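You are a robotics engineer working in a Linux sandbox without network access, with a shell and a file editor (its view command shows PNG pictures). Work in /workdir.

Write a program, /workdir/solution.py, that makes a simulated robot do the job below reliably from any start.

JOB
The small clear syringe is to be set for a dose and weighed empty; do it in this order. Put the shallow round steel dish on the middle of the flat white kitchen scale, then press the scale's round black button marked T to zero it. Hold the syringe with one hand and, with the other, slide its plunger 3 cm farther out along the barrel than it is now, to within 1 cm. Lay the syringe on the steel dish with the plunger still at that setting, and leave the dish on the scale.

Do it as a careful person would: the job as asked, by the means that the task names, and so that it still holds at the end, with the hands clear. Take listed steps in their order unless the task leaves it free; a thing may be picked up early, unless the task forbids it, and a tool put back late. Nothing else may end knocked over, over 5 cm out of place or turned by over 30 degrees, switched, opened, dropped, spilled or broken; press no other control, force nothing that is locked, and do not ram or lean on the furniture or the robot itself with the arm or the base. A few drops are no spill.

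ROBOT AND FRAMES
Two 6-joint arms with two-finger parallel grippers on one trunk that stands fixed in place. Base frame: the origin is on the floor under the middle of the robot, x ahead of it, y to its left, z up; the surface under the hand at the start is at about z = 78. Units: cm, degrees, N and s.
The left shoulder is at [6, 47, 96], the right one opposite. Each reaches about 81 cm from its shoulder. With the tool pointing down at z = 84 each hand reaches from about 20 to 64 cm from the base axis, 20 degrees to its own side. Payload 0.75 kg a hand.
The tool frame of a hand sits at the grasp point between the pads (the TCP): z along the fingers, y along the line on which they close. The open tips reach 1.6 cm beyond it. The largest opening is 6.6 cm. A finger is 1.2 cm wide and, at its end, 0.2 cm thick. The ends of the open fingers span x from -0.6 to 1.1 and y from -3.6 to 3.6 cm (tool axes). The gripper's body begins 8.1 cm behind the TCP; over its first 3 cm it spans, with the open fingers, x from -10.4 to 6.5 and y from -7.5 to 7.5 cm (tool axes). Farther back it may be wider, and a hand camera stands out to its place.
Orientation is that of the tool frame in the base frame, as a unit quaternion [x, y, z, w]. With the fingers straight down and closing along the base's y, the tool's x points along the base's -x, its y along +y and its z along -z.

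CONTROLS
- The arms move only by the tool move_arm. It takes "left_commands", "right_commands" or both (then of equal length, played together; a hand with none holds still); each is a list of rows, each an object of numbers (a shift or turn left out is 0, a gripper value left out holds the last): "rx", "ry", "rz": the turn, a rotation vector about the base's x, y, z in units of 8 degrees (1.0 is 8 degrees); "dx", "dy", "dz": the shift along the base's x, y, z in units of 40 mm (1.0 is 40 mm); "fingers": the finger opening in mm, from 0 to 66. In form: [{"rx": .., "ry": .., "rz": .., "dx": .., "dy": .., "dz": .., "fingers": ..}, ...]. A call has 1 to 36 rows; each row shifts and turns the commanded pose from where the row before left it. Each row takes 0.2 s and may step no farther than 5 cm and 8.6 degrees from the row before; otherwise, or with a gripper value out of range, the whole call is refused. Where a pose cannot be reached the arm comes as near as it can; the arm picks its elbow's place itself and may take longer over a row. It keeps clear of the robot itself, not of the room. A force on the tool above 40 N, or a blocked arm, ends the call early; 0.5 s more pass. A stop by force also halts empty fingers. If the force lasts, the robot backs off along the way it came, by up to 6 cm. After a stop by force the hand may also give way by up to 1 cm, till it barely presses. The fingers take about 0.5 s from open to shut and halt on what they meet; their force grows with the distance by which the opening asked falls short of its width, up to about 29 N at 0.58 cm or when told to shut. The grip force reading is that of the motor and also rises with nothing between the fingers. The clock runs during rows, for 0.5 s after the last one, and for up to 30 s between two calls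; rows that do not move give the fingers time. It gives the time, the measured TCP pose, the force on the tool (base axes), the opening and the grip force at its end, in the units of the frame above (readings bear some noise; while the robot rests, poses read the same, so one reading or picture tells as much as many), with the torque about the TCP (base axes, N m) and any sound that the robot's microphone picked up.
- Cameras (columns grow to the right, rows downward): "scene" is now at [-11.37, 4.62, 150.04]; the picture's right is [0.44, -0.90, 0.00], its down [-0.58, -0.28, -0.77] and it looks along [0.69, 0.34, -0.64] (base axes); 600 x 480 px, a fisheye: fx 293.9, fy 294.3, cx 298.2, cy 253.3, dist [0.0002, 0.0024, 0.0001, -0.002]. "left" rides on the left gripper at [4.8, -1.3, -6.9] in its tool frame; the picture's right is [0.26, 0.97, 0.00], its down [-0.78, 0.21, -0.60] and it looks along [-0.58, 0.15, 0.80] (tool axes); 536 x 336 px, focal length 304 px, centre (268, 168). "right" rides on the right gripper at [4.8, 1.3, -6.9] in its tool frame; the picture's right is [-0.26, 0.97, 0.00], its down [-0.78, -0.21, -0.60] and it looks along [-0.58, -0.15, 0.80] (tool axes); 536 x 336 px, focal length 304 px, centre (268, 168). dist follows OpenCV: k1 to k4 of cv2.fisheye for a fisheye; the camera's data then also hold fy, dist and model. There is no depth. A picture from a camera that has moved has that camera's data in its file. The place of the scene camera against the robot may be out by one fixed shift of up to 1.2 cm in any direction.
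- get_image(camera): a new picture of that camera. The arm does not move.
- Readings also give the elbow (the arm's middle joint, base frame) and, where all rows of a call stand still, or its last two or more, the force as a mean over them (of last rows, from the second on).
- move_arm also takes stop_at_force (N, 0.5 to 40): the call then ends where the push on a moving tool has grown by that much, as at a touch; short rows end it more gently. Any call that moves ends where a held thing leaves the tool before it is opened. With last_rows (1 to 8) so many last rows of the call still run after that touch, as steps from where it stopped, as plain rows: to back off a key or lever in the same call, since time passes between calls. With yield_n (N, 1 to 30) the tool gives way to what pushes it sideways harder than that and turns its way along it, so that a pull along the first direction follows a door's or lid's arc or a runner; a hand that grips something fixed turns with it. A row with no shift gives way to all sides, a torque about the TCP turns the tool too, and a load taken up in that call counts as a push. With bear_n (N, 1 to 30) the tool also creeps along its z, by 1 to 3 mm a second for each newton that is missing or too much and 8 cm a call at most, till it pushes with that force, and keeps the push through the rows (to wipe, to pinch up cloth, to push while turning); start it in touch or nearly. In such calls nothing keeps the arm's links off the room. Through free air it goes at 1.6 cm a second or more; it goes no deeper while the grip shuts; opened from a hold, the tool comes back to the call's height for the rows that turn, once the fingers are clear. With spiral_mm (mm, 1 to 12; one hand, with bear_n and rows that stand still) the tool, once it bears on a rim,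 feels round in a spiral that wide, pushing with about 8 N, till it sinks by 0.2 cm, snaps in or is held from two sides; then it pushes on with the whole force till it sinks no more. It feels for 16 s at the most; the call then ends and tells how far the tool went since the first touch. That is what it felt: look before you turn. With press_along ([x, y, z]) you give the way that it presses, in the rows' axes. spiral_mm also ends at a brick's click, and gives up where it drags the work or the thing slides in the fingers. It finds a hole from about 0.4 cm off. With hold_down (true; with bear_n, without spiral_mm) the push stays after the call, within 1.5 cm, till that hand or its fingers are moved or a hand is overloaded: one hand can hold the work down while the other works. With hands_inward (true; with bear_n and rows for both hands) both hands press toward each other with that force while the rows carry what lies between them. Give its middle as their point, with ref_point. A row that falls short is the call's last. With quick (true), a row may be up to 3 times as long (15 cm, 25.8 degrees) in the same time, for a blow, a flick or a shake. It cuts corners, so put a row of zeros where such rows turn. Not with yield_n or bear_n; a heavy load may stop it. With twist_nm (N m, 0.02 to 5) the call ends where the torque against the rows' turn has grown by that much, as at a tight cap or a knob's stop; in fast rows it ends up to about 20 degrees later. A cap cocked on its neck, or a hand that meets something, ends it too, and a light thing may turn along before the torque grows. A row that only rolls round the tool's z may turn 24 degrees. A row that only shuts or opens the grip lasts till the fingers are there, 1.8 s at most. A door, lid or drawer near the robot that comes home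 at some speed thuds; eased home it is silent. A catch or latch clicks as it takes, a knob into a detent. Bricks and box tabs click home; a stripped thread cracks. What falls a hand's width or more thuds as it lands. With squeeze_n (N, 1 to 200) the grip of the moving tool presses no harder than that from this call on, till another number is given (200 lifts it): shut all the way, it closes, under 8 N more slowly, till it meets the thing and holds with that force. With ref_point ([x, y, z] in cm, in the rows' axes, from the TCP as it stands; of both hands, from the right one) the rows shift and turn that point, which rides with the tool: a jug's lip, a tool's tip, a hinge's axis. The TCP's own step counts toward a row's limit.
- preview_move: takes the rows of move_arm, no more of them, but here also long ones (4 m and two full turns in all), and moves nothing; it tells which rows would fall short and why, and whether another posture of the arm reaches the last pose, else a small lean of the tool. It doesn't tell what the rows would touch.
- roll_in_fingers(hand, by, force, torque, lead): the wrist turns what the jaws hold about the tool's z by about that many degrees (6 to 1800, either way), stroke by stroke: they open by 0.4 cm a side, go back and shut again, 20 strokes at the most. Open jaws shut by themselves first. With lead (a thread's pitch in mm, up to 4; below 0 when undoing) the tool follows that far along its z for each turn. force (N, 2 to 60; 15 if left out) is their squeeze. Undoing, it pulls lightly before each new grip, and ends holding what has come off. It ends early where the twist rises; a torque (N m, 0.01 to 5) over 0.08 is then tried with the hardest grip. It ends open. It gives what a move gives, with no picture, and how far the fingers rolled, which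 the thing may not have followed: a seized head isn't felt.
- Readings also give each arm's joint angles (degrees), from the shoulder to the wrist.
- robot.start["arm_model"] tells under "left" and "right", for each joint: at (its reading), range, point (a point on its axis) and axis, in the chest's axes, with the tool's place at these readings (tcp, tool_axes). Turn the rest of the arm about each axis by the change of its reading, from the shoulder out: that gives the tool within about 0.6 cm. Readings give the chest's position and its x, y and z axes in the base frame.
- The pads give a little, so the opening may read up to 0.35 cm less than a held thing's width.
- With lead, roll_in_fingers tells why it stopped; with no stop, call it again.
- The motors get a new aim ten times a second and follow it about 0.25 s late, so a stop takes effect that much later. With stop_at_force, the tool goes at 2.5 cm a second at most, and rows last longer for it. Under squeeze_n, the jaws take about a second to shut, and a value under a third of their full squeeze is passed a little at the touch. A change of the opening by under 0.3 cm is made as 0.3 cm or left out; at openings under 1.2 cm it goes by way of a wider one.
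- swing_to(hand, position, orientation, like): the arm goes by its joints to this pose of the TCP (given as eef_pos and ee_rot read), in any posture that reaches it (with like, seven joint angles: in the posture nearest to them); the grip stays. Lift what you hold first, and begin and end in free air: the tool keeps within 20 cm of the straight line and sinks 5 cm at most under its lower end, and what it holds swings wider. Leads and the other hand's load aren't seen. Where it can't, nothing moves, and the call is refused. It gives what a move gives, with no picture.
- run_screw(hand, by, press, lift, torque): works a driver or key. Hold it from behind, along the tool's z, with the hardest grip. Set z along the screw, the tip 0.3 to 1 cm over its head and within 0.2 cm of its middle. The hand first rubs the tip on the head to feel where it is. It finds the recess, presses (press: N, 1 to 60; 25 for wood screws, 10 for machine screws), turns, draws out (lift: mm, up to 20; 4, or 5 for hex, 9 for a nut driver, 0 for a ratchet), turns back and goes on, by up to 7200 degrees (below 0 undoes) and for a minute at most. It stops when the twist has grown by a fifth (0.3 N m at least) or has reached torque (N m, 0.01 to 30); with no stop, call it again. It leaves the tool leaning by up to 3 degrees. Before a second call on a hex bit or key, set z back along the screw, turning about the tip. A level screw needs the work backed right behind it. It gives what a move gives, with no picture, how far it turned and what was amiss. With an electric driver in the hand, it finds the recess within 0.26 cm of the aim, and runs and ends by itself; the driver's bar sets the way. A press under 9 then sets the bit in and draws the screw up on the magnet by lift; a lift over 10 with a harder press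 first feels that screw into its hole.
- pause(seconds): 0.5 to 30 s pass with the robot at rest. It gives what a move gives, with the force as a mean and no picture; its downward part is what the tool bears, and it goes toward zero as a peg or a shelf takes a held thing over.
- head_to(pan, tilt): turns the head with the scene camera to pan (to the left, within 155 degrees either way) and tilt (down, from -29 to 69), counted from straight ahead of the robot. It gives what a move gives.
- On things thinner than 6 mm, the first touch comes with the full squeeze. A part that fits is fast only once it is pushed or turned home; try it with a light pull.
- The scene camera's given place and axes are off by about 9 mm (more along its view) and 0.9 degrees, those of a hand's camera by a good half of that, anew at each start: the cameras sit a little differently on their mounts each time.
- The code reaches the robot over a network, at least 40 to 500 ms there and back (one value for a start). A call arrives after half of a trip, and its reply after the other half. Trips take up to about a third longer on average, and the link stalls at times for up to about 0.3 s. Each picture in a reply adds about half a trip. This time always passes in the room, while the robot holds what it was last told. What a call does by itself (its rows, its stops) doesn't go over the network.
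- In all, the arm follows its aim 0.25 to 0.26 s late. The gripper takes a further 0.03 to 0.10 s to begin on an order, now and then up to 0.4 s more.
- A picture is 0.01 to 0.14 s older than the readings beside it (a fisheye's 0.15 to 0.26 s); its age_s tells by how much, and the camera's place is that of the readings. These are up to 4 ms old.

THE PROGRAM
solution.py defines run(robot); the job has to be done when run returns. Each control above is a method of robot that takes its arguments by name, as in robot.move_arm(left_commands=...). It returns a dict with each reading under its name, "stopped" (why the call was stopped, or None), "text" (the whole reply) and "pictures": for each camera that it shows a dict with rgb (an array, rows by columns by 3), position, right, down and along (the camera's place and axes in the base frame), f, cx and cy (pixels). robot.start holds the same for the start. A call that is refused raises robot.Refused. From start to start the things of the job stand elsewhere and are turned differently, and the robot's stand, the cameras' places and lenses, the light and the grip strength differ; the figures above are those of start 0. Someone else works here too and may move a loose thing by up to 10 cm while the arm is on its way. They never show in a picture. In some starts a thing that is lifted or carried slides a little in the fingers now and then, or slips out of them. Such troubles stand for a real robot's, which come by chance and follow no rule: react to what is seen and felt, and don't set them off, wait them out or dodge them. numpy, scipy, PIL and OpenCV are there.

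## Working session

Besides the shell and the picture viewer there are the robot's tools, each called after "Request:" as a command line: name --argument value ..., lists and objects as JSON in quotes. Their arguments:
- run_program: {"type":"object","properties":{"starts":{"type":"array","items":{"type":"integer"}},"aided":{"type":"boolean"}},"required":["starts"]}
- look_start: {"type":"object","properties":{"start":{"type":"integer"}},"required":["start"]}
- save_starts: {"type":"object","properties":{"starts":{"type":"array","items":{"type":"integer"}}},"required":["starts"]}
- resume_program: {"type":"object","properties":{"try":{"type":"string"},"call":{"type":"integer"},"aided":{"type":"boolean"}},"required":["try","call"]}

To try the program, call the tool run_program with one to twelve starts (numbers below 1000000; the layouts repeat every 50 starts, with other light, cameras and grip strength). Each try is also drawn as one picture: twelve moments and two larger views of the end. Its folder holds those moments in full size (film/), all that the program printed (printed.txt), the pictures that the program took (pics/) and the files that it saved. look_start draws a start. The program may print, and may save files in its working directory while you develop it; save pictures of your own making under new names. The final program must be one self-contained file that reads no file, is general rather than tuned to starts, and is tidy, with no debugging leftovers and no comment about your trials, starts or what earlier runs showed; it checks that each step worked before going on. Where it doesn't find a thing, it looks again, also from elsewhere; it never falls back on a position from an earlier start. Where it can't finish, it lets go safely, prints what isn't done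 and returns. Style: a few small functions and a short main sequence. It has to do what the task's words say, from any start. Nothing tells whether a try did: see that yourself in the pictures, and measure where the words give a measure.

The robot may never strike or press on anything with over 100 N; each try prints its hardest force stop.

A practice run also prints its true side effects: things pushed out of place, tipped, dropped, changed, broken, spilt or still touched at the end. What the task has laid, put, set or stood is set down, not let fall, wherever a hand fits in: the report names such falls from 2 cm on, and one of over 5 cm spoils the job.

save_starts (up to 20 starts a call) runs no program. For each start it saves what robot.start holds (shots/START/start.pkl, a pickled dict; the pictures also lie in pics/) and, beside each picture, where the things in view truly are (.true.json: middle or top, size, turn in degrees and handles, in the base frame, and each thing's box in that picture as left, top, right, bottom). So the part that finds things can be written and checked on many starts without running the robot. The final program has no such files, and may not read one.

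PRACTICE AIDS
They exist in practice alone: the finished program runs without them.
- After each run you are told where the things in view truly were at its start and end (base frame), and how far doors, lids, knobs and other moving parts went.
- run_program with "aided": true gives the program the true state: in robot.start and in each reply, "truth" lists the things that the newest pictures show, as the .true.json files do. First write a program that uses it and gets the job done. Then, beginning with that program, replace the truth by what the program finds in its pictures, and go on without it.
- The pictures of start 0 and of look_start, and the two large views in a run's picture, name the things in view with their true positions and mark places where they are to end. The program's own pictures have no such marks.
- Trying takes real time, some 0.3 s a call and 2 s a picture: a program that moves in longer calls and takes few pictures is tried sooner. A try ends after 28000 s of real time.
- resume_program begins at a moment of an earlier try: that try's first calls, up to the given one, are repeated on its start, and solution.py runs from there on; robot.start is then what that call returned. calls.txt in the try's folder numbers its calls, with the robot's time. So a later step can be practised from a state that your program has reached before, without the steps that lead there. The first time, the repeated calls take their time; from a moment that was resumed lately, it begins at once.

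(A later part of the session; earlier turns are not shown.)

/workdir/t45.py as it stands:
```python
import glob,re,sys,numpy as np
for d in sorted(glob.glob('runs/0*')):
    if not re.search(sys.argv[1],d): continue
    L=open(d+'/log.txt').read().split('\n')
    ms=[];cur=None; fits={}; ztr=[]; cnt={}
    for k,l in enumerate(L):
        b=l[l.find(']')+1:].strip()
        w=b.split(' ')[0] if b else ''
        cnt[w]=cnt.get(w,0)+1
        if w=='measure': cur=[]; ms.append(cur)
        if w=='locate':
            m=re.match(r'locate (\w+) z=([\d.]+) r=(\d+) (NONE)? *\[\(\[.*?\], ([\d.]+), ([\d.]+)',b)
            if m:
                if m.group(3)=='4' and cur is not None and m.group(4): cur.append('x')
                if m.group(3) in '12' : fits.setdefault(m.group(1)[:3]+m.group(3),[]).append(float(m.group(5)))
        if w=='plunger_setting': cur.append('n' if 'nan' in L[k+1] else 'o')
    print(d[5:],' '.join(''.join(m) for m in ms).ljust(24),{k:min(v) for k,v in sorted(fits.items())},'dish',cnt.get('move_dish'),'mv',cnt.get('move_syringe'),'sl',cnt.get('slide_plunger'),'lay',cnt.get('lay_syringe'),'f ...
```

```bash
cd /workdir && ls && cat build.sh && python3 t45.py '027_' | sed "s/'//g"
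```

```text
__pycache__
act.py
act_old.py
act_v2.py
act_v3.py
act_v4.py
act_v5.py
act_v6.py
an1.py
an2.py
an3.py
an4.py
an5.py
build.sh
collect.py
dev.py
early.py
edge.py
err.py
fault.py
fing.py
fing2.py
lg.py
map.pkl
mkmap.py
mont.py
mounts.pkl
off.py
pics
pnp.py
pv.py
r27.pkl
r29.pkl
r34.pkl
runs
sb.py
sdrop.py
see.py
see_old.py
see_v2.py
see_v3.py
see_v4.py
see_v5.py
see_v6.py
shots
show.py
solution.py
start0
startposes.pkl
syr.pkl
syr_r.pkl
t1.py
t10.py
t11.py
t12.py
t13.py
t14.py
t15.py
t16.py
t17.py
t18.py
t19.py
t2.py
t20.py
t21.py
t22.py
t23.py
t24.py
t25.py
t26.py
t27.py
t28.py
t29.py
t3.py
t30.py
t31.py
t32.py
t33.py
t34.py
t35.py
t36.py
t37.py
t38.py
t39.py
t4.py
t40.py
t41.py
t42.py
t43.py
t44.py
t45.py
t46.py
t5.py
t6.py
t7.py
t8.py
t9.py
tilt.pkl
v
views.py
#!/bin/sh
cd /workdir
if [ "$1" = final ]; then cat see.py act.py > solution.py; else cat see.py act.py dev.py > solution.py; fi
python3 -m py_compile solution.py && wc -l solution.py
027_start179 nnnono oo oo oo          {but2: 0.92, dis1: 0.75, dis2: 0.7, sca1: 0.93, syr1: 0.78, syr2: 0.89} dish 1 mv 1 sl 1 lay 1 fs 2
027_start180 oo oo oo oo              {but2: 0.92, dis1: 0.81, dis2: 0.81, sca1: 0.94, syr1: 0.85, syr2: 0.92} dish 1 mv 1 sl 1 lay 1 fs 2
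027_start181 oo oo oo oo              {but2: 0.97, dis1: 0.59, dis2: 0.52, sca1: 0.96, syr1: 0.74, syr2: 0.86} dish 2 mv 1 sl 1 lay 1 fs 2
027_start182 ono oo oo oo             {but2: 0.9, dis1: 0.85, dis2: 0.85, sca1: 0.92, syr1: 0.66, syr2: 0.79} dish 1 mv 2 sl 1 lay 1 fs 3
027_start183 oo oo oo ono             {but2: 0.95, dis1: 0.74, dis2: 0.76, sca1: 0.96, syr1: 0.8, syr2: 0.93} dish 2 mv 1 sl 1 lay 1 fs 2
027_start184 nnono oo oo oo           {but2: 0.94, dis1: 0.69, dis2: 0.8, sca1: 0.95, syr1: 0.77, syr2: 0.9} dish 2 mv 1 sl 1 lay 1 fs 2
027_start185 oo oo oo onno            {but2: 0.98, dis1: 0.7, dis2: 0.74, sca1: 0.97, syr1: 0.85, syr2: 0.91} dish 1 mv 1 sl 1 lay 1 fs 2
027_start186 oo oo oo oo              {but2: 0.92, dis1: 0.87, dis2: 0.81, sca1: 0.91, syr1: 0.84, syr2: 0.87} dish 1 mv 1 sl 1 lay 1 fs 2
027_start187 ono oo oo oo             {but2: 0.95, dis1: 0.9, dis2: 0.83, sca1: 0.97, syr1: 0.85, syr2: 0.92} dish 1 mv 1 sl 1 lay 1 fs 2
027_start189 noo oo oo oo             {but2: 0.95, dis1: 0.67, dis2: 0.74, sca1: 0.95, syr1: 0.76, syr2: 0.89} dish 1 mv 1 sl 1 lay 1 fs 2
```

```bash
cd /workdir && cat see.py
```

```text
"""Weigh an empty syringe: dish on the scale, tare, plunger out by 3 cm, syringe on the dish."""
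from collections import namedtuple
from contextlib import suppress

import cv2
import numpy as np
from scipy.optimize import least_squares
from scipy.spatial.transform import Rotation as Rot

# Lengths are in cm and angles in degrees. A thing's pose is (x, y, yaw).
BENCH = 78.0
SCALE_TOP = BENCH + 1.8
SCALE_HALF = (11.0, 8.5)     # the scale's x runs towards the end with the display
PAN, BUTTON, DISPLAY = (-1.6, 0.0), (8.6, 5.5), (8.6, 0.0)
BUTTON_RADIUS, BUTTON_HEIGHT = 0.93, 0.3
DISH_RADIUS, DISH_HEIGHT = 4.92, 2.35
RIM = SCALE_TOP + DISH_HEIGHT
BARREL_RADIUS = 0.85
HEAD = 9.0                   # the syringe's x runs from the back of the dark stopper to the head
NOZZLE = 2.7                 # from the nozzle's tip to there, with the plunger pushed home
DISH_SLOPE, PINCH_RADIUS = 23, 4.2
MIDDLE, BALANCE = (3.7, 0), (1.5, 0)    # of the plunger; of the whole syringe
BARREL_GRIP, HEAD_GRIP = (-0.3, 0), (HEAD - 0.35, 0)
CARRY_GRIPS = (BALANCE, (5, 0), (7.7, 0), (1.5, 1.1), (1.5, -1.1), (-1.7, 0))
DOSE = 3.0

WORK_MIDDLE, WORK_HALF, SAFE_LEVEL = (42, -2), 28, BENCH + 10
WRIST, EASY_REACH, FULL_REACH = 21.5, 56.5, 58.5
OPEN, SQUEEZE, FINGER_ROOM = 6.6, 20, 2.7
STAGE_YAW, HOLD_TILT, PULL_TILT = -90, 22, 30
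SIDE_VIEWS = ((0, 12), (15, 15), (-15, 13), (30, 11), (-30, 16), (0, 18))    # turn and distance

TIP = np.array([0.3, 0.0, 1.55])    # middle of the fingertips, in tool axes
FINGER = np.array([[-0.74, 0, -1.5], [-0.26, 0, 1.55], [1.0, -0.16, 1.2], [1.2, 1.0, -0.5]])


# ---------------------------------------------------------------- pictures

def unit(yaw):
    return np.array([np.cos(np.radians(yaw)), np.sin(np.radians(yaw))])


def bearing(vector):
    return np.degrees(np.arctan2(vector[1], vector[0]))


def on(pose, point):
    """Base (x, y) of a point given in a thing's own axes."""
    return pose[:2] + point[0] * unit(pose[2]) + point[1] * unit(pose[2] + 90)


def grid(xs, ys):
    return np.stack(np.meshgrid(xs, ys, indexing="ij"), -1).reshape(-1, 2)


def ring(radius, count):
    return radius * unit(np.arange(count) * 360 / count).T


def pixels(picture, points):
    """Where base points lie in a picture."""
    local = (points - picture["position"]) @ picture["axes"]
    flat = local[..., :2] / np.maximum(local[..., 2:], 1e-3)
    if picture.get("model") == "fisheye":
        radius = np.linalg.norm(flat, axis=-1, keepdims=True) + 1e-9
        angle = np.arctan(radius)
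        flat = flat / radius * angle * np.polyval([*picture["dist"][::-1], 1], angle ** 2)
    return flat * [picture["f"], picture.get("fy", picture["f"])] + [picture["cx"] - 0.5, picture["cy"] - 0.5]


def on_plane(picture, spots, z):
    """Base points at height z that these pixels of a hand's picture show."""
    flat = (spots - [picture["cx"] - 0.5, picture["cy"] - 0.5]) / picture["f"]
    rays = np.c_[flat, np.ones(len(flat))] @ picture["axes"].T
    return picture["position"] + rays * (z - picture["position"][2]) / rays[:, 2:]


def lookup(image, spots):
    return cv2.remap(image, spots.astype(np.float32), None, cv2.INTER_LINEAR, borderValue=(np.nan,) * 4)


class TopView:
    """A picture redrawn as a plane seen from above: log brightness and greyness, NaN where hidden."""

    def __init__(self, picture, z, centre, half, slope=(0, 0)):
        self.cell = 0.2 if picture.get("model") == "fisheye" else 0.06
        self.corner = np.asarray(centre[:2]) - half
        steps = np.arange(0, 2 * half, self.cell)
        x, y = np.meshgrid(self.corner[0] + steps, self.corner[1] + steps)
        plane = np.dstack([x, y, z + slope[0] * (x - centre[0]) + slope[1] * (y - centre[1])])
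        rgb = picture["rgb"].astype(np.float32) + 8
        rgb[picture["hidden"]] = np.nan
        rgb = cv2.GaussianBlur(lookup(rgb, pixels(picture, plane)), (3, 3), 0)
        self.image = np.log(np.dstack([rgb.mean(2) / 255, rgb[..., 2] / rgb[..., 0]]))

    def at(self, poses, points):
        """(brightness, greyness) at a thing's points, each as poses by points."""
        poses, points = np.atleast_2d(poses), np.atleast_2d(points)
        spots = (poses[:, :1] - self.corner[0] + 1j * (poses[:, 1:2] - self.corner[1])
                 + np.exp(1j * np.radians(poses[:, 2:3])) * (points[:, 0] + 1j * points[:, 1])) / self.cell
        values = lookup(self.image, np.dstack([spots.real, spots.imag]))
        return values[..., 0], values[..., 1]

    def stands_out(self, poses, inner, outer):
        """From -1 to 1: the inner points are grey and differ from the outer ones."""
        (light, grey), (light_out, grey_out) = self.at(poses, inner), self.at(poses, outer)
        both_grey = np.clip((grey_out + 0.35) / 0.15, 0, 1)
        contrast = np.maximum((grey - grey_out) / 0.25, -1 + both_grey) + both_grey * np.abs(light - light_out) / 0.3
        return np.tanh(contrast) * np.clip((grey + 0.55) / 0.3, 0, 1)

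    def tinted(self, poses, inner, outer):
        """From -1 to 1: the inner points are greyer than the outer ones or, on a white ground, darker."""
        (light, grey), (light_out, grey_out) = self.at(poses, inner), self.at(poses, outer)
        white = np.clip((grey_out + 0.35) / 0.15, 0, 1)
        return np.tanh(((1 - white) * (grey - grey_out) + white * (light_out - light)) / 0.15)

    def darker(self, poses, dark, bright):
        """From -1 to 1: the first points are darker than the second."""
        return np.tanh((self.at(poses, bright)[0] - self.at(poses, dark)[0]) / 0.5)


def fit_of(signs):
    """One figure for each pose from weighted signs; what is hidden counts for nothing."""
    return sum(weight * np.nan_to_num(values).mean(1) for weight, values in signs)


def scale_signs(view, poses):
    long, wide = SCALE_HALF
    sides, ends = grid(np.linspace(-8.5, 8.5, 10), [-wide, wide]), grid([-long, long], np.linspace(-6, 6, 8))
    edge, out = np.r_[sides, ends], np.r_[np.sign(sides) * [0, 1], np.sign(ends) * [1, 0]]
    return [(0.3, view.stands_out(poses, edge - 0.25 * out, edge + 0.25 * out)),
            (0.4, view.stands_out(poses, edge - 1.2 * out, edge + 1.2 * out)),
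            (0.3, view.darker(poses, BUTTON + ring(0.6, 8), BUTTON + ring(1.3, 8)))]


def button_signs(view, poses):
    return [(0.5, view.darker(poses, ring(BUTTON_RADIUS - gap, 16), ring(BUTTON_RADIUS + gap, 16)))
            for gap in (0.1, 0.3)]


def dish_signs(view, poses):
    rim = ring(1, 40)
    return [(0.4, view.stands_out(poses, rim * (DISH_RADIUS - 0.15), rim * (DISH_RADIUS + 0.15))),
            (0.4, view.stands_out(poses, rim * (DISH_RADIUS - 0.5), rim * (DISH_RADIUS + 0.5))),
            (0.2, view.darker(poses, rim[::2] * (DISH_RADIUS - 0.4), rim[::2] * 2))]


def bar_signs(view, poses):
    """The syringe as the far scene camera shows it: a dim grey bar, about its middle, on plain bench."""
    along = np.linspace(-4.5, 4.5, 10)
    light, grey = view.at(poses, grid(along, [0]))
    dim, greyer, plain = [], [], []
    for side in (-1, 1):
        near, far = view.at(poses, grid(along, [1.5 * side])), view.at(poses, grid(along, [2.8 * side]))
        dim.append(np.tanh((near[0] - light) / 0.2))
        greyer.append(np.tanh((grey - near[1]) / 0.12))
        plain.append(np.exp(-((near[0] - far[0]) / 0.25) ** 2) * (far[0] > -1.6) * (light > -2))
    plain = np.minimum(*plain)
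    return [(0.5, np.minimum(*dim) * plain), (0.5, np.minimum(*greyer) * plain)]


def syringe_signs(view, poses):
    """The opaque plunger: an even grey bar with a dark stopper at one end."""
    along, across = np.linspace(0.4, HEAD - 0.6, 12), [-0.4, 0.4]
    stopper = grid([-0.2, -0.6, -1.0], across)
    behind = view.darker(poses, stopper, stopper * [-1, 1])
    apart = np.fmin(*[view.stands_out(poses, stopper, outer) for outer in (stopper * [1, 3.3], stopper - [1.4, 0])])
    head = view.stands_out(poses, grid([HEAD, HEAD - 0.6], across), grid([HEAD + 0.4, HEAD + 0.9], across))
    rod = np.fmax(*[view.at(poses, grid(along, [y]))[0] for y in across])
    even = np.exp(-((rod - np.roll(rod, 1, axis=1)) / 0.5) ** 2) * np.clip((rod + 1.9) / 0.4, 0, 1)
    even[np.isnan(even) & np.isfinite(rod)] = 1
    for side in (-2, 2):    # the rim of a black recess is no plunger
        black = np.mean(view.at(poses, grid(along, [side]))[0] < -1.9, axis=1, keepdims=True)
        even *= np.clip(2 - 3 * black, 0, 1)

    def flanks(along, inner, outer):
        return np.minimum(*[view.stands_out(poses, grid(along, [inner * side]), grid(along, [outer * side]))
                            for side in (-1, 1)])

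    runs_on = np.fmax(flanks(HEAD + np.linspace(1.2, 3, 4), 0.35, 1.3), 0)
    return [(0.25, even * flanks(along, 0.35, 1.3)), (0.25, even * flanks(along, 0.6, 0.95)), (0.15, behind),
            (0.2, np.minimum(behind, apart)), (0.15, head - runs_on)]


def stopper_signs(view, poses):
    """The back edge of the stopper."""
    dark = grid([-0.1, -0.25, -0.6], [-0.4, 0.4])
    return [(1, view.darker(poses, dark, dark * [-1, 1]))]


def nozzle_signs(view, poses):
    """The barrel's front end, about the nozzle's tip."""
    nozzle, shoulder = grid(np.linspace(0.2, 0.9, 4), [0]), grid([1.4, 1.7], [-0.55, 0.55])
    narrow = np.minimum(*[view.tinted(poses, nozzle, nozzle + [0, side]) for side in (-0.55, 0.55)])
    beyond = grid(np.linspace(-1.2, 0.6, 4), [-0.6, 0.6])    # no barrel may show here
    return [(0.4, narrow), (0.2, view.tinted(poses, nozzle[:2], -nozzle[:2])),
            (0.25, view.tinted(poses, shoulder, [2.3, 0] - shoulder * [1, -1])),
            (0.15, view.tinted(poses, shoulder, shoulder * [1, 2.2])),
            (-0.45, np.maximum(view.tinted(poses, beyond, beyond * [1, 2.2]), 0))]


# What shows a thing, the least fit, its middle, its turns either way, the search step, the planes to try.
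Kind = namedtuple("Kind", "signs least middle turn step planes", defaults=((0, 0), 0, 0.4, [(0, (0, 0))]))
LEVEL = [(rise, (0, 0)) for rise in (-1, -0.5, 0, 0.5, 1)]
LEANING = [(1, slope) for slope in ring(0.33, 8)]
SCALE = Kind(scale_signs, 0.65, turn=180, step=0.9)
KEY = Kind(button_signs, 0.6)
DISH = Kind(dish_signs, 0.5, step=0.35, planes=LEVEL + LEANING)
SYRINGE = Kind(syringe_signs, 0.58, MIDDLE, 180)
BAR = Kind(bar_signs, 0.2, turn=90)


def plunger_setting(picture, syringe, z):
    """How far the plunger is out, from the stopper to the nozzle; NaN if either doesn't show clearly."""
    view, marks = TopView(picture, z, syringe, 12), []
    for signs, alongs in ((stopper_signs, np.arange(-1, 1, 0.05)), (nozzle_signs, np.arange(-9, -2, 0.05))):
        poses = np.array([[*on(syringe, point), syringe[2]] for point in grid(alongs, np.arange(-0.4, 0.41, 0.1))])
        scores = fit_of(signs(view, poses)).reshape(len(alongs), -1).max(1)
        best = alongs[np.argmax(scores)]
        marks.append(best if scores.max() > 0.1 + max(scores[np.abs(alongs - best) > 0.6].max(), 0.55) else np.nan)
    setting = marks[0] - marks[1] - NOZZLE
    return setting if setting > -0.3 else np.nan


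def reads_zero(picture, scale):
    """Whether the display shows just a 0 before its unit; None if it can't be read."""
    view = TopView(picture, SCALE_TOP, on(scale, DISPLAY), 5)
    light = view.at(scale, DISPLAY + grid(np.arange(-2, 2, 0.05), np.arange(-3.4, 3.4, 0.05)))[0].reshape(80, -1)
    ink = cv2.morphologyEx(np.nan_to_num(light), cv2.MORPH_BLACKHAT, np.ones((11, 11))) > 0.2
    boxes = cv2.connectedComponentsWithStats(ink.astype(np.uint8))[2][1:]
    glyphs = sorted((box for box in boxes if box[4] > 40 and box[3] > 8), key=lambda box: box[0])
    if len(glyphs) < 2 or not all(22 < box[3] < 40 for box in glyphs) or np.isnan(light[24:-24, 18:-18]).any():
        return None
    left, top, width, height, _ = glyphs[0]
    hollow = not ink[top + height * 3 // 10:top + height * 7 // 10, left + width // 2].any()
    return len(glyphs) == 2 and hollow


def climb(score, guess, spread):
    """The best-scoring point near a guess, by sampling again and again round the best tries."""
    rng = np.random.default_rng(0)
    tries = np.vstack([guess, guess + np.asarray(spread) * rng.uniform(-1, 1, (300, len(guess)))])
    for _ in range(10):
        best = tries[np.argsort(score(tries))[-30:]]
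        tries = np.vstack([best, rng.multivariate_normal(best.mean(0), 2 * np.cov(best.T), 200)])
    return best[-1]


def matches(picture, kind, z, guess, radius, turn, slope=(0, 0)):
    """Poses near a guess that fit a kind of thing at height z, as (pose, fit, share in sight)."""
    view = TopView(picture, z, guess, radius + 15, slope)

    def score(poses):
        return fit_of(kind.signs(view, poses))

    step = min(kind.step * max(view.cell / 0.15, 1), radius / 6)
    offsets, turns = np.arange(-radius, radius + 1e-6, step), np.arange(-turn, turn + 1e-6, 6)
    poses = guess + np.stack(np.meshgrid(offsets, offsets, turns), -1).reshape(-1, 3)
    scores = np.concatenate([score(poses[k:k + 20000]) for k in range(0, len(poses), 20000)])
    found = []
    while len(found) < 3 + radius / 4 and scores.max() > 0:
        seed = poses[np.argmax(scores)]
        scores[(np.abs(poses - seed) < [2 + radius / 8, 2 + radius / 8, 30]).all(1)] = 0
        pose = climb(score, seed, [1.5 * step, 1.5 * step, min(turn, 6)])
        sight = sum(weight * np.isfinite(values).mean() for weight, values in kind.signs(view, pose))
        found.append((pose, score(pose)[0] / max(sight, 0.3), sight))
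    return found


def locate(picture, kind, z, guess, radius, turn, leniency=0.0):
    """The pose of a thing near a guess, or None if it doesn't show there."""
    found = [match for rise, slope in kind.planes
             for match in matches(picture, kind, z + rise, guess, radius, turn, slope)]
    pose, fit, _ = max(found, key=lambda match: match[1] * np.sqrt(match[2]), default=(None, 0, 0))
    return pose if fit > kind.least - leniency else None


def finger_outline(opening):
    """Points round the end of each finger in tool axes, as fingers by corners."""
    return np.array([(FINGER + [0, opening / 2, 0]) * [1, side, 1] for side in (-1, 1)])


def finger_mask(camera, opening):
    """The pixels that the hand's own fingers cover."""
    mask = np.zeros(camera["rgb"].shape[:2], np.uint8)
    for side_end, tip, tip_end, back in pixels(camera, finger_outline(opening)):
        outline = np.int32([tip + 9 * (side_end - tip), tip, tip_end, tip_end + 9 * (back - tip_end)])
        cv2.fillPoly(mask, [outline], 1)
    return cv2.dilate(mask, np.ones((7, 7))) > 0


def camera_shift(camera, pictures, opening):
    """How far the hand's camera sits from its given place (tool axes), from the fingers' outline."""
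    bright = np.max([picture["rgb"].max(2) for picture in pictures], 0).astype(np.float32)
    bright = np.clip((bright - 25) / 60, 0, 1)
    corners = finger_outline(opening)
    share = np.linspace(0.12, 0.88, 8)[:, None]

    def score(shifts, image, gap):
        spots = pixels(camera, corners - shifts[:, None, None])[:, :, :, None]
        edges = np.diff(spots, axis=2)
        out = edges[..., ::-1] * np.array([[-1, 1], [1, -1]])[:, None, None]
        out *= gap / np.linalg.norm(out, axis=-1, keepdims=True)
        spots = spots[:, :, :-1] + share * edges
        outside, inside = (lookup(image, (spots + side * out).reshape(len(shifts), -1, 2)) for side in (1, -1))
        return np.nan_to_num(outside - inside).mean(1)

    shift = np.zeros(3)
    for gap, spread in ((12, 1.5), (5, 0.6), (2, 0.25)):
        image = cv2.GaussianBlur(bright, (0, 0), 0.7 * gap)
        shift = climb(lambda shifts: score(shifts, image, gap), shift, [spread] * 3)
    return shift, score(shift[None], image, gap)[0]


def grain_pairs(first, second):
    """Pixels that show the same spots of the bench's grain in two pictures."""
    features = []
    for picture in (first, second):
        rgb = picture["rgb"]
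        smooth = cv2.blur(rgb, (5, 5)).astype(int)
        wood = (smooth[..., 0] > 1.25 * smooth[..., 2] + 15) & ~picture["hidden"]
        grey = cv2.createCLAHE(3, (4, 4)).apply(cv2.cvtColor(rgb, cv2.COLOR_RGB2GRAY))
        features.append(cv2.SIFT_create(1500, contrastThreshold=0.015).detectAndCompute(
            grey, cv2.erode(wood.astype(np.uint8), np.ones((7, 7)))))
    (keys, marks), (keys2, marks2) = features
    if min(len(keys), len(keys2)) < 20:
        return np.empty((0, 2, 2))
    pairs = np.array([(keys[a.queryIdx].pt, keys2[a.trainIdx].pt)
                      for a, b in cv2.BFMatcher().knnMatch(marks, marks2, k=2) if a.distance < 0.85 * b.distance])
    if len(pairs) < 12:
        return np.empty((0, 2, 2))
    return pairs[cv2.findHomography(pairs[:, 0], pairs[:, 1], cv2.RANSAC, 1.5)[1][:, 0] > 0]


def hand_skew(pictures):
    """The turn from the hand's read to its true attitude: the one that makes the bench level in all views."""
    links = [(a, b, grain_pairs(pictures[a], pictures[b])) for a in range(len(pictures)) for b in range(a)]

    def misfit(values):
        slack = values[4:].reshape(-1, 6)
        views = []
        for picture, own in zip(pictures, slack):
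            turn = Rot.from_rotvec(values[:3] + own[:3], degrees=True)
            views.append(dict(picture, axes=turn.as_matrix() @ picture["axes"],
                              position=picture["tcp"] + own[3:] + turn.apply(picture["position"] - picture["tcp"])))
        errors = [np.arcsinh(pixels(views[b], on_plane(views[a], pairs[:, 0], BENCH + values[3])) - pairs[:, 1])
                  for a, b, pairs in links]
        doubts = np.r_[values[:4] / [3, 3, 3, 0.5], (slack / np.repeat([0.3, 0.15], 3)).ravel()]
        return np.r_[np.vstack(errors).ravel(), doubts]

    values = least_squares(misfit, np.zeros(4 + 6 * len(pictures))).x
    return Rot.from_rotvec(values[:3], degrees=True), sum(len(pairs) for _, _, pairs in links)
```

```bash
cd /workdir && cat act.py | head -330
```

```text
# ---------------------------------------------------------------- hands

class Setback(Exception):
    """A step didn't work out and has to be tried again."""


def attitude(yaw, lean):
    """Fingers down, the camera facing along yaw, then the fingers swung towards the level vector lean."""
    return (Rot.from_rotvec([lean[1], -lean[0], 0], degrees=True) * Rot.from_euler("z", yaw, degrees=True)
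            * Rot.from_quat([0, 1, 0, 0]))


def with_axes(picture):
    return dict(picture, position=np.array(picture["position"]), hidden=np.zeros(picture["rgb"].shape[:2], bool),
                axes=np.array([picture["right"], picture["down"], picture["along"]]).T)


class Hand:
    """One arm. Its aim is the commanded fingertips' place, yaw and lean: (x, y, z, yaw, lean x, lean y)."""

    def __init__(self, robot, side):
        self.robot, self.side = robot, side
        self.sign = 1 if side == "left" else -1
        self.shoulder, self.rest = np.array([6.0, 47 * self.sign, 96]), np.array([29.0, 35 * self.sign, 99])
        self.skew, self.shift, self.rise = Rot.identity(), np.zeros(3), 0.0
        self.drag, self.load, self.taken_from = 0.0, None, None
        self.note(robot.start)
        self.sent = tcp, rot = self.read
        self.aim = np.r_[self.tip, bearing(rot.apply([-1, 0, 0])), 0, 0]
        picture = with_axes(robot.start["pictures"][side])
        self.camera = dict(picture, position=rot.inv().apply(picture["position"] - tcp),
                           axes=rot.inv().as_matrix() @ picture["axes"])

    @property
    def tip(self):
        return self.read[0] + (self.skew * self.read[1]).apply(TIP) + [0, 0, self.rise]

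    def note(self, reply):
        self.reply, self.opening = reply, reply[self.side + "_grip_width"]
        self.borne = reply[self.side + "_contact_force"][2]
        self.read = np.array(reply[self.side + "_eef_pos"]), Rot.from_quat(reply[self.side + "_ee_rot"])

    def play(self, rows, **options):
        for first in range(0, len(rows), 36):
            try:
                self.note(self.robot.move_arm(**{self.side + "_commands": rows[first:first + 36]}, **options))
                trouble = "out of reach" if "out of reach" in self.reply["text"] else self.reply["stopped"]
            except self.robot.Refused as refusal:
                trouble = refusal
            if trouble:
                self.sent, self.aim[:3] = self.read, self.tip
                raise Setback(f"the {self.side} hand was stopped: {trouble}")

    def send(self, aim, pace=3.0):
        """Command a straight move, at up to pace cm a row, as far as the arm reaches."""
        while self.stretch(aim[:3], aim[4:]) > FULL_REACH:
            aim[:2] -= 0.1 * unit(self.radial(aim))
        way = aim - self.aim
        count = int(np.ceil(max(np.linalg.norm(way[:3]) / pace, np.abs(way[3:]).sum() / 7, 1)))
        rows = []
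        for stop in np.linspace(self.aim, aim, count + 1)[1:]:
            rot = attitude(stop[3], stop[4:])
            tcp, rot = stop[:3] - rot.apply(TIP) - [0, 0, self.rise], self.skew.inv() * rot
            step = np.r_[(tcp - self.sent[0]) / 4, (rot * self.sent[1].inv()).as_rotvec(degrees=True) / 8]
            parts = int(max(np.linalg.norm(step[:3]), np.linalg.norm(step[3:]))) + 1
            rows += [dict(zip(("dx", "dy", "dz", "rx", "ry", "rz"), map(float, step / parts)))] * parts
            self.sent = tcp, rot
        self.aim = np.array(aim, float)
        self.play(rows)

    def nudge(self, way, pace=1.0):
        self.send(self.aim + [*way, 0, 0, 0], pace)

    def fingers(self, opening, squeeze=200):
        self.play([{"fingers": 10.0 * opening}] * 3, squeeze_n=squeeze)

    def travel(self, tip, yaw, lean=(0, 0)):
        """Take the empty hand to a pose by way of a safe level."""
        if self.tip[2] < SAFE_LEVEL - 1.5:
            self.nudge([0, 0, SAFE_LEVEL + 1 - self.aim[2]], 3)
        self.send(np.r_[tip[:2], max(tip[2], SAFE_LEVEL), yaw, lean])
        if tip[2] < SAFE_LEVEL:
            self.nudge([0, 0, tip[2] - SAFE_LEVEL], 3)
            self.drag = self.borne

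    def carry(self, place, yaw, lean, level):
        """Take a held thing to a place, no higher than it has to be."""
        for _ in range(4):
            if self.tip[2] < level - 0.3:
                self.nudge([0, 0, level - self.tip[2]])
        self.send(np.r_[place[:2], self.aim[2], yaw, lean], 1.5)

    def park(self):
        """Go to the resting place, and take out whatever the command has drifted from the readings."""
        if np.abs(self.aim[:2] - self.rest[:2]).max() > 1:
            self.travel(self.rest, 0)
            lag = self.tip - self.aim[:3]
            drift = lag - np.clip(lag, -0.6, 0.6)
            self.sent, self.aim[:3] = (self.sent[0] + drift, self.sent[1]), self.aim[:3] + drift

    def creep(self, target):
        """Come down on a place in short steps, steering by the readings, since the joints stick."""
        for _ in range(8):
            error = target - self.tip
            if np.linalg.norm(error[:2]) < 0.2 and error[2] > -0.2 or self.borne > self.drag + 10:
                break
            self.nudge([*error[:2], np.clip(error[2], -1.2, 0)])
        if np.linalg.norm((target - self.tip)[:2]) > 0.6:
            raise Setback(f"the {self.side} hand didn't get to its place")

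    def touch(self, target, push=3.0):
        """Come down till something near the target's height bears a push beyond the joints' drag, then ease off."""
        self.creep(target + [0, 0, 1.3])
        while self.tip[2] > target[2] - 2.5:
            height = self.tip[2]
            self.nudge([*0.4 * (target - self.tip)[:2] * (self.borne < self.drag + 1), -0.25], 0.15)
            if self.borne > self.drag + push and height - self.tip[2] < 0.12:
                break
        height = self.tip[2]
        self.nudge([0, 0, height - 0.1 - self.aim[2]], 0.4)
        if not -2.5 < height - target[2] < 1.6:
            raise Setback(f"the {self.side} hand met nothing at the height it expected")
        return height

    def grip(self, thing, place, z, widths):
        """Feel for the level z, or the bench below it, and close on a thing; gives the fingertips' height there."""
        lowest = np.abs((self.skew * self.read[1]).as_matrix()[2, :2]) @ [0.6, self.opening / 2 + 0.1]
        felt = self.touch(np.r_[place, z + lowest]) - lowest
        self.fingers(0, SQUEEZE)
        if not widths[0] <= self.opening <= widths[1]:
            raise Setback(f"the {self.side} hand didn't close on the thing")
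        z = z if felt > (z + BENCH) / 2 else BENCH
        self.rise += z - felt
        self.aim[2] += z - felt
        self.load, self.taken_from = thing, np.r_[self.tip, self.aim[3:]]
        return self.tip[2] - z

    def let_go(self):
        """Open and lift the hand. The pose of what it held is brought up to date by the way the hand has come."""
        if self.load is not None:
            turn = self.aim[3] - self.taken_from[3]
            self.load[:] = *on(np.r_[self.tip[:2], turn], self.load[:2] - self.taken_from[:2]), self.load[2] + turn
            self.load = None
        if self.opening < 3:
            self.fingers(self.opening + 2.2)
        self.nudge([0, 0, 8], 1.5)
        self.fingers(OPEN)

    def radial(self, place):
        return bearing(place[:2] - self.shoulder[:2])

    def stretch(self, tip, lean=(0, 0)):
        """Distance from the shoulder to the wrist."""
        return np.linalg.norm(tip - attitude(0, lean).apply([0, 0, WRIST]) - self.shoulder)

    def lean_for(self, tip):
        """The least outward lean that brings a place within easy reach, as far as the hand's body allows."""
        leans = np.arange(0, 31, 3)[:, None] * unit(self.radial(tip))
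        return next((lean for lean in leans if self.stretch(tip, lean) < EASY_REACH), leans[-1])

    def look(self):
        """A picture from the hand's camera, with the camera's pose corrected."""
        picture = with_axes(self.robot.get_image(camera=self.side)["pictures"][self.side])
        rot = Rot.from_matrix(picture["axes"] @ self.camera["axes"].T)
        tcp = picture["position"] - rot.apply(self.camera["position"]) + [0, 0, self.rise]
        place = self.camera["position"] + self.shift
        return dict(picture, tcp=tcp, position=tcp + (self.skew * rot).apply(place),
                    axes=self.skew.as_matrix() @ picture["axes"],
                    hidden=finger_mask(dict(self.camera, position=place), self.opening))

    def view(self, point, yaw=None, lean=None, gap=12.0):
        """Stand back from a point so that it shows between the open fingertips, and take a picture."""
        yaw = self.radial(point) if yaw is None else yaw
        lean = self.lean_for(point + gap * np.r_[-0.45 * unit(yaw), 0.9]) if lean is None else lean
        ray = attitude(yaw, lean).apply(TIP - self.camera["position"])
        self.travel(point - gap * ray / np.linalg.norm(ray), yaw, lean)
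        return self.look()

    def calibrate(self, place):
        """Learn the camera's seat from the fingers and the hand's true attitude from the bench's grain."""
        pictures = []
        for offset in ((0, 0, 14), (-6, 5, 16), (1, 8, 19), (4, -2, 17), (-4, -4, 14)):
            tip = np.r_[place, BENCH] + offset * np.array([1, self.sign, 1])
            self.travel(tip, self.radial(place), self.lean_for(tip))
            pictures.append(self.look())
            if len(pictures) >= 3:
                shift, outline = camera_shift(self.camera, pictures, self.opening)
                seated = [dict(picture, position=picture["position"] + picture["axes"] @ self.camera["axes"].T @ shift)
                          for picture in pictures]
                skew, spots = hand_skew(seated)
                if outline > 0.4 and spots > 60:
                    break
        self.shift, self.skew = shift, skew


# ---------------------------------------------------------------- finding things

class Rig:
    """The robot's two hands and what it knows of the job."""

    def __init__(self, robot):
        self.robot = robot
        self.left, self.right = Hand(robot, "left"), Hand(robot, "right")
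        self.scale = self.dish = self.syringe = None
        self.drawn, self.wanted = 0.0, None    # how far the plunger is out, and how far it has to be

    def take(self, hand):
        """Make room for one hand."""
        (self.right if hand is self.left else self.left).park()
        return hand

    def scene(self, pan=0, tilt=50):
        self.left.park()
        self.right.park()
        self.robot.head_to(pan=pan, tilt=tilt)
        self.robot.pause(seconds=0.5)
        return with_axes(self.robot.get_image(camera="scene")["pictures"]["scene"])


def guesses(rig, known, kind, z):
    """Places worth a close look: where the thing was last, where the scene camera sees its like, then everywhere."""
    if known is not None:
        yield known[:2]
    for pan, tilt in ((0, 50), (-15, 56)):
        found = matches(rig.scene(pan, tilt), kind, z, np.r_[WORK_MIDDLE, 0], WORK_HALF, kind.turn)
        places = []
        for pose, fit, _ in sorted(found, key=lambda match: -match[1] * match[2]):
            if fit > 0.25 and pose[0] < 66 and all(np.linalg.norm(pose[:2] - place) > 6 for place in places):
                places.append(pose[:2])
        yield from places[:4]
    yield from grid([28, 40, 52], [-30, -18, -6, 6, 18])


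def inspect(hand, place, kind, z, gap=12):
    """The thing's pose from a centred close look near a place; None if it isn't there."""
    for leniency in (0.15, 0.1, 0):
        picture = hand.view(np.r_[place, z], gap=gap)
        pose = locate(picture, kind, z, np.r_[place, 0], 8, kind.turn, leniency)
        if pose is None or np.abs(on(pose, kind.middle) - WORK_MIDDLE).max() > WORK_HALF + 4:
            return None
        if np.linalg.norm(on(pose, kind.middle) - place) < 2.5:
            return locate(picture, kind, z, pose, 1, min(kind.turn, 6))
        place = on(pose, kind.middle)
    return None


def confirm(hand, pose, kind, z):
    """The thing's pose as seen from where the hand is now; a setback if it is no longer there."""
    seen = locate(hand.look(), kind, z, pose, 2, min(kind.turn, 12))
    if seen is None or np.linalg.norm((seen - pose)[:2]) > 2.7:
        raise Setback("a thing is no longer where it was seen")
    return seen


def scale_gap(rig, places):
    """How far the nearest of these places lies outside the scale's outline; below 0 on the scale."""
    offsets = (np.atleast_2d(places)[:, :2] - rig.scale[:2]) @ unit(rig.scale[2] + np.array([0, 90]))
    return (np.abs(offsets) - SCALE_HALF).max(1).min()


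def ground(rig, places):
    """Height of what a thing at these places lies on: the scale or the bench."""
    return SCALE_TOP if scale_gap(rig, places) < 0 else BENCH


def syringe_height(rig, middle):
    """Height of the axis of a syringe whose plunger has its middle here."""
    on_rim = np.linalg.norm(middle - rig.dish[:2]) < DISH_RADIUS + 0.3
    return (RIM if on_rim else ground(rig, middle)) + BARREL_RADIUS


def syringe_line(rig, pose, end=HEAD):
    """Places along a syringe in this pose, from its nozzle to its head."""
    return pose[:2] + np.linspace(-NOZZLE - rig.drawn, end, 9)[:, None] * unit(pose[2])


def syringe_kind(rig):
    """On or by the scale the syringe may lie tipped along its length."""
    if rig.syringe is None or scale_gap(rig, syringe_line(rig, rig.syringe)) > 1.5:
        return SYRINGE
    return SYRINGE._replace(planes=[(0, tip * unit(rig.syringe[2])) for tip in (-0.2, 0, 0.2)])


def find_scale(rig):
    for place in guesses(rig, rig.scale, SCALE, SCALE_TOP):
        pose = inspect(rig.take(rig.left), place, SCALE, SCALE_TOP, gap=24)
        if pose is not None:
            rig.scale = pose
            return
    raise Setback("the scale wasn't found")


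def find_dish(rig):
    """Sets the dish's pose, and gives a hand that can reach it."""
    def hand_for(place):
        return rig.take(rig.left if dish_stretch(rig.left, place) < FULL_REACH else rig.right)

    for place in guesses(rig, rig.dish, DISH, BENCH + DISH_HEIGHT):
        pose = inspect(hand_for(place), place, DISH, ground(rig, place) + DISH_HEIGHT)
        if pose is not None:
            rig.dish = pose
            return hand_for(pose)
    raise Setback("the dish wasn't found")


def measure(rig, hand, guess, z):
    """Look at the syringe from its side till two readings agree: sets its pose and how far its plunger is out."""
    radial, readings = hand.radial(guess), []
    across, middle = radial + (guess[2] - radial) % 180 - 90, on(guess, (-rig.drawn / 2, 0))
    for turn, gap in SIDE_VIEWS:
        picture = hand.view(np.r_[middle + 3 * unit(across + turn), z], across + turn, gap=gap)
        pose = locate(picture, SYRINGE, z, guess, 4, 36)
        if pose is not None:
            reading = plunger_setting(picture, pose, z)
            alike = [earlier for earlier in readings if abs(earlier - reading) < 0.35]
            if alike:
                rig.syringe, rig.drawn = pose, (alike[0] + reading) / 2
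                rig.wanted = rig.wanted or rig.drawn + DOSE
                return
            readings.append(reading)
    raise Setback("the plunger's setting can't be seen")


def find_syringe(rig):
    """Sets the syringe's pose, and gives the hand that saw it. At a new place it counts once its plunger is read."""
    known = None if rig.syringe is None else on(rig.syringe, MIDDLE)
    for place in guesses(rig, known, BAR, BENCH + BARREL_RADIUS):
        hand = rig.take(rig.right if place[1] < 0 else rig.left)
```

```bash
cd /workdir && cat act.py | tail -n +331
```

```text
        pose = inspect(hand, place, syringe_kind(rig), syringe_height(rig, place))
        if pose is None:
            continue
        pose[2] = (pose[2] - STAGE_YAW + 180) % 360 - 180 + STAGE_YAW
        if known is not None and np.linalg.norm(on(pose, MIDDLE) - known) < 6:
            rig.syringe = pose
            return hand
        with suppress(Setback):
            measure(rig, hand, pose, syringe_height(rig, on(pose, MIDDLE)))
            return hand
    raise Setback("the syringe wasn't found")


def bare_spot(rig, outline, thing, cost):
    """The place with most bare bench round an outline, less a cost. The points of thing don't count as taken."""
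    picture = rig.scene()
    view = TopView(picture, BENCH, WORK_MIDDLE, 36)
    light = np.nan_to_num(view.image[..., 0], nan=-9)
    taken = ((light < -1.5) | (cv2.morphologyEx(light, cv2.MORPH_BLACKHAT, np.ones((15, 15))) > 0.3)).astype(np.uint8)
    scale = locate(picture, SCALE, SCALE_TOP, rig.scale, 5, 6)
    corner = view.corner if scale is None else view.corner + (rig.scale - scale)[:2]
    for point in thing:
        cv2.circle(taken, np.int32((point - corner) / view.cell), int(3.5 / view.cell), 0, -1)
    corners = [on(rig.scale, point) for point in np.array([[1, 1], [1, -1], [-1, -1], [-1, 1]]) * SCALE_HALF]
    cv2.fillPoly(taken, [np.int32((corners - corner) / view.cell)], 1)
    room = cv2.distanceTransform(1 - taken, cv2.DIST_L2, 5) * view.cell
    places = grid(np.arange(25, 52.0), np.arange(-25, 16.0))
    clearance = np.nan_to_num(lookup(room, (places[:, None] + outline - corner) / view.cell)).min(1)
    merit = np.minimum(clearance, 6) + 2 * np.minimum(clearance, 3)
    return places[np.argmax(merit - [cost(np.r_[place, BENCH]) for place in places])]


# ---------------------------------------------------------------- the job

def prepare(rig):
    for hand in (rig.right, rig.left):
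        hand.fingers(OPEN)
        rig.take(hand).calibrate(np.array([32, 12 * hand.sign - 4]))


def dish_grip(hand, place):
    """Fingertips' place, yaw and lean that pinch the dish's wall on the side nearest the shoulder."""
    outward = hand.radial(place)
    return place[:2] - PINCH_RADIUS * unit(outward), outward + 90 * hand.sign, DISH_SLOPE * unit(outward)


def dish_stretch(hand, place):
    spot, _, lean = dish_grip(hand, place)
    return hand.stretch(np.r_[spot, BENCH + 3], lean)


def move_dish(rig, hand, goal):
    """Carry the dish by its wall to a place and set it down there."""
    z = ground(rig, rig.dish[:2] + ring(4, 12))    # it may lean on the scale's edge
    spot, yaw, lean = dish_grip(hand, rig.dish)
    hand.travel(np.r_[spot, z + 5.5], yaw, lean)
    hand.fingers(3.2)
    rig.dish = confirm(hand, rig.dish, DISH, ground(rig, rig.dish) + DISH_HEIGHT)
    held = hand.grip(rig.dish, dish_grip(hand, rig.dish)[0], z, (0.12, 0.8))
    spot, yaw, lean = dish_grip(hand, goal)
    hand.carry(spot, yaw, lean, SCALE_TOP + held + 1.5)
    hand.touch(np.r_[spot, ground(rig, goal) + held])
    hand.let_go()


def place_dish(rig, within):
    """See to it that the dish stands on the middle of the scale; tells whether it had to be moved."""
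    allowance = np.zeros(2)
    for moves in range(4):
        find_scale(rig)
        hand, goal = find_dish(rig), on(rig.scale, PAN)
        miss = rig.dish[:2] - goal
        if np.linalg.norm(miss) < within:
            return moves > 0
        if np.linalg.norm(miss) < 2.5 and moves > 0:
            allowance -= 0.6 * miss
        if dish_stretch(hand, goal) > FULL_REACH:
            goal = bare_spot(rig, ring(3, 8), rig.dish[:2] + ring(3, 8),
                             lambda place: max(dish_stretch(rig.left, place), dish_stretch(hand, place), 54))
        move_dish(rig, hand, goal + allowance)
    raise Setback("the dish isn't on the middle of the scale")


def shows_zero(rig):
    """Read the display from several sides, since lamps glare on it, till two readings agree."""
    hand, display, readings = rig.take(rig.left), np.r_[on(rig.scale, DISPLAY), SCALE_TOP], []
    for turn in (60, 30, 0, -30):
        zero = reads_zero(hand.view(display, hand.radial(display) + turn, gap=10), rig.scale)
        if zero is not None and zero in readings:
            return zero
        readings.append(zero)
    raise Setback("the display can't be read")


def tare(rig):
    place_dish(rig, 1.3)
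    z = SCALE_TOP + BUTTON_HEIGHT
    for push in (6, 10, 16):
        hand, tip = rig.take(rig.left), np.r_[on(rig.scale, BUTTON), z]
        hand.travel(tip + [0, 0, 3.5], hand.radial(tip), hand.lean_for(tip))
        hand.fingers(0, SQUEEZE)
        tip[:2] = confirm(hand, np.r_[tip[:2], 0], KEY, z)[:2]
        hand.touch(tip, push)
        hand.nudge([0, 0, 6])
        hand.fingers(OPEN)
        if not place_dish(rig, 2.2) and shows_zero(rig):
            return
    raise Setback("the scale doesn't show zero")


def grip_syringe(rig, hand, point, yaw, lean):
    """Close a hand on the lying syringe at one of its points; gives the fingertips' height over the ground."""
    z = ground(rig, syringe_line(rig, rig.syringe))
    axis = max(z + BARREL_RADIUS, syringe_height(rig, on(rig.syringe, MIDDLE)))
    hand.travel(np.r_[on(rig.syringe, point), axis + 3.65], yaw, lean)
    hand.fingers(3.8)
    rig.syringe = confirm(hand, rig.syringe, syringe_kind(rig), axis)
    return hand.grip(rig.syringe, on(rig.syringe, point) + 0.55 * np.tan(np.radians(lean)), z, (0.35, 2.1))


def finger_room(rig, place):
    """How far a place lies from the scale's edge and the dish's wall, up to the room that the fingers need."""
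    wall = abs(np.linalg.norm(place - rig.dish[:2]) - (DISH_RADIUS - 0.5)) - 0.5
    return min(abs(scale_gap(rig, place)), wall, FINGER_ROOM)


def overreach(rig, spot):
    """By how much a syringe staged with its stopper here lies too far for a hand, or too near the trunk."""
    return max(rig.left.stretch(spot, HOLD_TILT * unit(STAGE_YAW)) - 51, 28 - spot[0],
               rig.right.stretch(spot + [*HEAD * unit(STAGE_YAW), 0], -PULL_TILT * unit(STAGE_YAW)) - 50, 0)


def move_syringe(rig, hand):
    """Take the syringe where the fingers have room, and lay it down on bare bench where it is easier to reach."""
    pose, line = rig.syringe, syringe_line(rig, rig.syringe)
    point = max(CARRY_GRIPS, key=lambda point: finger_room(rig, on(pose, point)))
    start = np.r_[on(pose, point), ground(rig, line)]
    lean = hand.lean_for(start)
    heading = pose[2] if lean.any() else STAGE_YAW    # a leaning hand only fetches it nearer
    along = np.r_[point[0] * unit(heading), 0]

    def cost(spot):
        reach = max(hand.stretch(spot + along) - 53, 0) + (0 if lean.any() else overreach(rig, spot))
        return reach + 0.05 * np.linalg.norm(spot + along - start)

    end = bare_spot(rig, syringe_line(rig, np.r_[0, 0, heading], HEAD + DOSE), line, cost) + along[:2]
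    ways = [(pose[2] + 180 * half, heading - pose[2] + 360 * extra) for half in range(-3, 4) for extra in (-1, 0, 1)]
    yaw, turn = min(ways, key=lambda way: max(abs(way[0] - hand.radial(start)), abs(sum(way) - hand.radial(end))))
    held = grip_syringe(rig, hand, point, yaw, lean)
    hand.carry(end, yaw + turn, lean, (SCALE_TOP if start[2] == BENCH else RIM) + held + 1.5)
    hand.touch(np.r_[end, BENCH + held])
    hand.let_go()


def stage_syringe(rig):
    """Bring the syringe to where both hands can work on it, with its plunger towards the right hand."""
    for _ in range(4):
        hand = find_syringe(rig)
        if (abs(rig.syringe[2] - STAGE_YAW) < 10 and overreach(rig, np.r_[rig.syringe[:2], BENCH]) < 2.5
                and scale_gap(rig, syringe_line(rig, rig.syringe)) > FINGER_ROOM):
            return
        move_syringe(rig, hand)
    raise Setback("the syringe doesn't lie where both hands reach it")


def slide_plunger(rig, by):
    """The left hand holds the barrel while the right one slides the plunger along it."""
    left, right, yaw = rig.left, rig.right, rig.syringe[2]
    right.travel(np.r_[on(rig.syringe, (HEAD + 6, 0)), SAFE_LEVEL + 2], yaw, -PULL_TILT * unit(yaw))
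    grip_syringe(rig, left, BARREL_GRIP, yaw + 180, HOLD_TILT * unit(yaw))
    grip_syringe(rig, right, HEAD_GRIP, yaw, -PULL_TILT * unit(yaw))
    left.note(right.reply)
    way = np.r_[unit(rig.syringe[2]), 0]
    goal = right.tip - left.tip + by * way
    right.nudge([0, 0, 1.0])
    for _ in range(10):
        error = left.tip + goal - right.tip
        if abs(error @ way) < 0.12:
            break
        right.nudge(np.clip(error, -0.8, 0.8), 0.3)
        left.note(right.reply)
    right.let_go()
    right.nudge(8 * way, 3)
    left.let_go()


def set_dose(rig):
    stage_syringe(rig)
    for _ in range(5):
        measure(rig, rig.take(rig.right), rig.syringe, BENCH + BARREL_RADIUS)
        if abs(rig.wanted - rig.drawn) < 0.4:
            return
        slide_plunger(rig, rig.wanted - rig.drawn)
    raise Setback("the plunger isn't at its setting")


def lay_syringe(rig):
    """Lay the syringe across the dish's rim."""
    place_dish(rig, 2.2)
    hand, yaw = rig.take(rig.left), rig.syringe[2]
    lean = HOLD_TILT * unit(yaw)
    held = grip_syringe(rig, hand, BARREL_GRIP, yaw + 180, lean)
    hand.carry(rig.dish, yaw + 180, lean, RIM + held + 1.8)
    rig.dish = confirm(hand, rig.dish, DISH, RIM)
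    hand.touch(np.r_[rig.dish[:2] - 0.35 * unit(yaw), RIM + held])
    hand.let_go()


def lies_on_dish(rig):
    """Whether the scale shows a weight, and the syringe lies well balanced on the dish with its plunger still set."""
    find_scale(rig)
    if shows_zero(rig):
        return False
    hand = find_dish(rig)
    if max(np.linalg.norm(rig.dish[:2] - place) for place in (on(rig.scale, PAN), rig.syringe[:2])) > 3.5:
        return False
    with suppress(Setback):
        measure(rig, hand, rig.syringe, RIM + BARREL_RADIUS)
        balance = np.linalg.norm(on(rig.syringe, BALANCE) - rig.dish[:2])
        return balance < DISH_RADIUS - 0.5 and abs(rig.wanted - rig.drawn) < 0.65
    return False


def weigh_syringe(rig):
    if rig.wanted is not None and lies_on_dish(rig):
        return
    set_dose(rig)
    lay_syringe(rig)
    if not lies_on_dish(rig):
        raise Setback("the syringe isn't on the dish at its setting")


def recover(rig):
    """Put back whatever is still held, and draw the hands clear."""
    for hand in (rig.right, rig.left):
        with suppress(Setback):
            origin = hand.taken_from
            if hand.load is not None and hand.opening > 0.05 and np.linalg.norm(hand.tip - origin[:3]) > 4:
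                hand.carry(origin, origin[3], origin[4:], max(hand.tip[2] + 1.5, origin[2] + 3.5))
                hand.touch(origin[:3])
        with suppress(Setback):
            if hand.opening < OPEN - 0.5:
                hand.let_go()


def attempt(rig, step, tries=8):
    for _ in range(tries):
        try:
            step(rig)
            return True
        except Setback as setback:
            print("Setback:", setback)
            recover(rig)
    return False


def run(robot):
    rig = Rig(robot)
    steps = [(prepare, "getting the hands ready"), (tare, "dish on the scale and zeroed"),
             (weigh_syringe, "plunger set and syringe on the dish")]
    while steps and attempt(rig, steps[0][0]):
        steps.pop(0)
    with suppress(Setback):
        rig.right.park()
        rig.left.park()
    print("Not done: " + "; ".join(name for _, name in steps) if steps else "Done.")
```

```bash
cd /workdir && ls runs | tail -12 && ls runs/027_start181 && cat runs/027_start181/printed.txt | tail -30
```

```text
026_start177
026_start178
027_start179
027_start180
027_start181
027_start182
027_start183
027_start184
027_start185
027_start186
027_start187
027_start189
calls.txt
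film
film.png
log.txt
pics
pics.pkl
printed.txt
solution.py
Setback: a thing is no longer where it was seen
Done.
calls 273 pics 47 time 342.8
```

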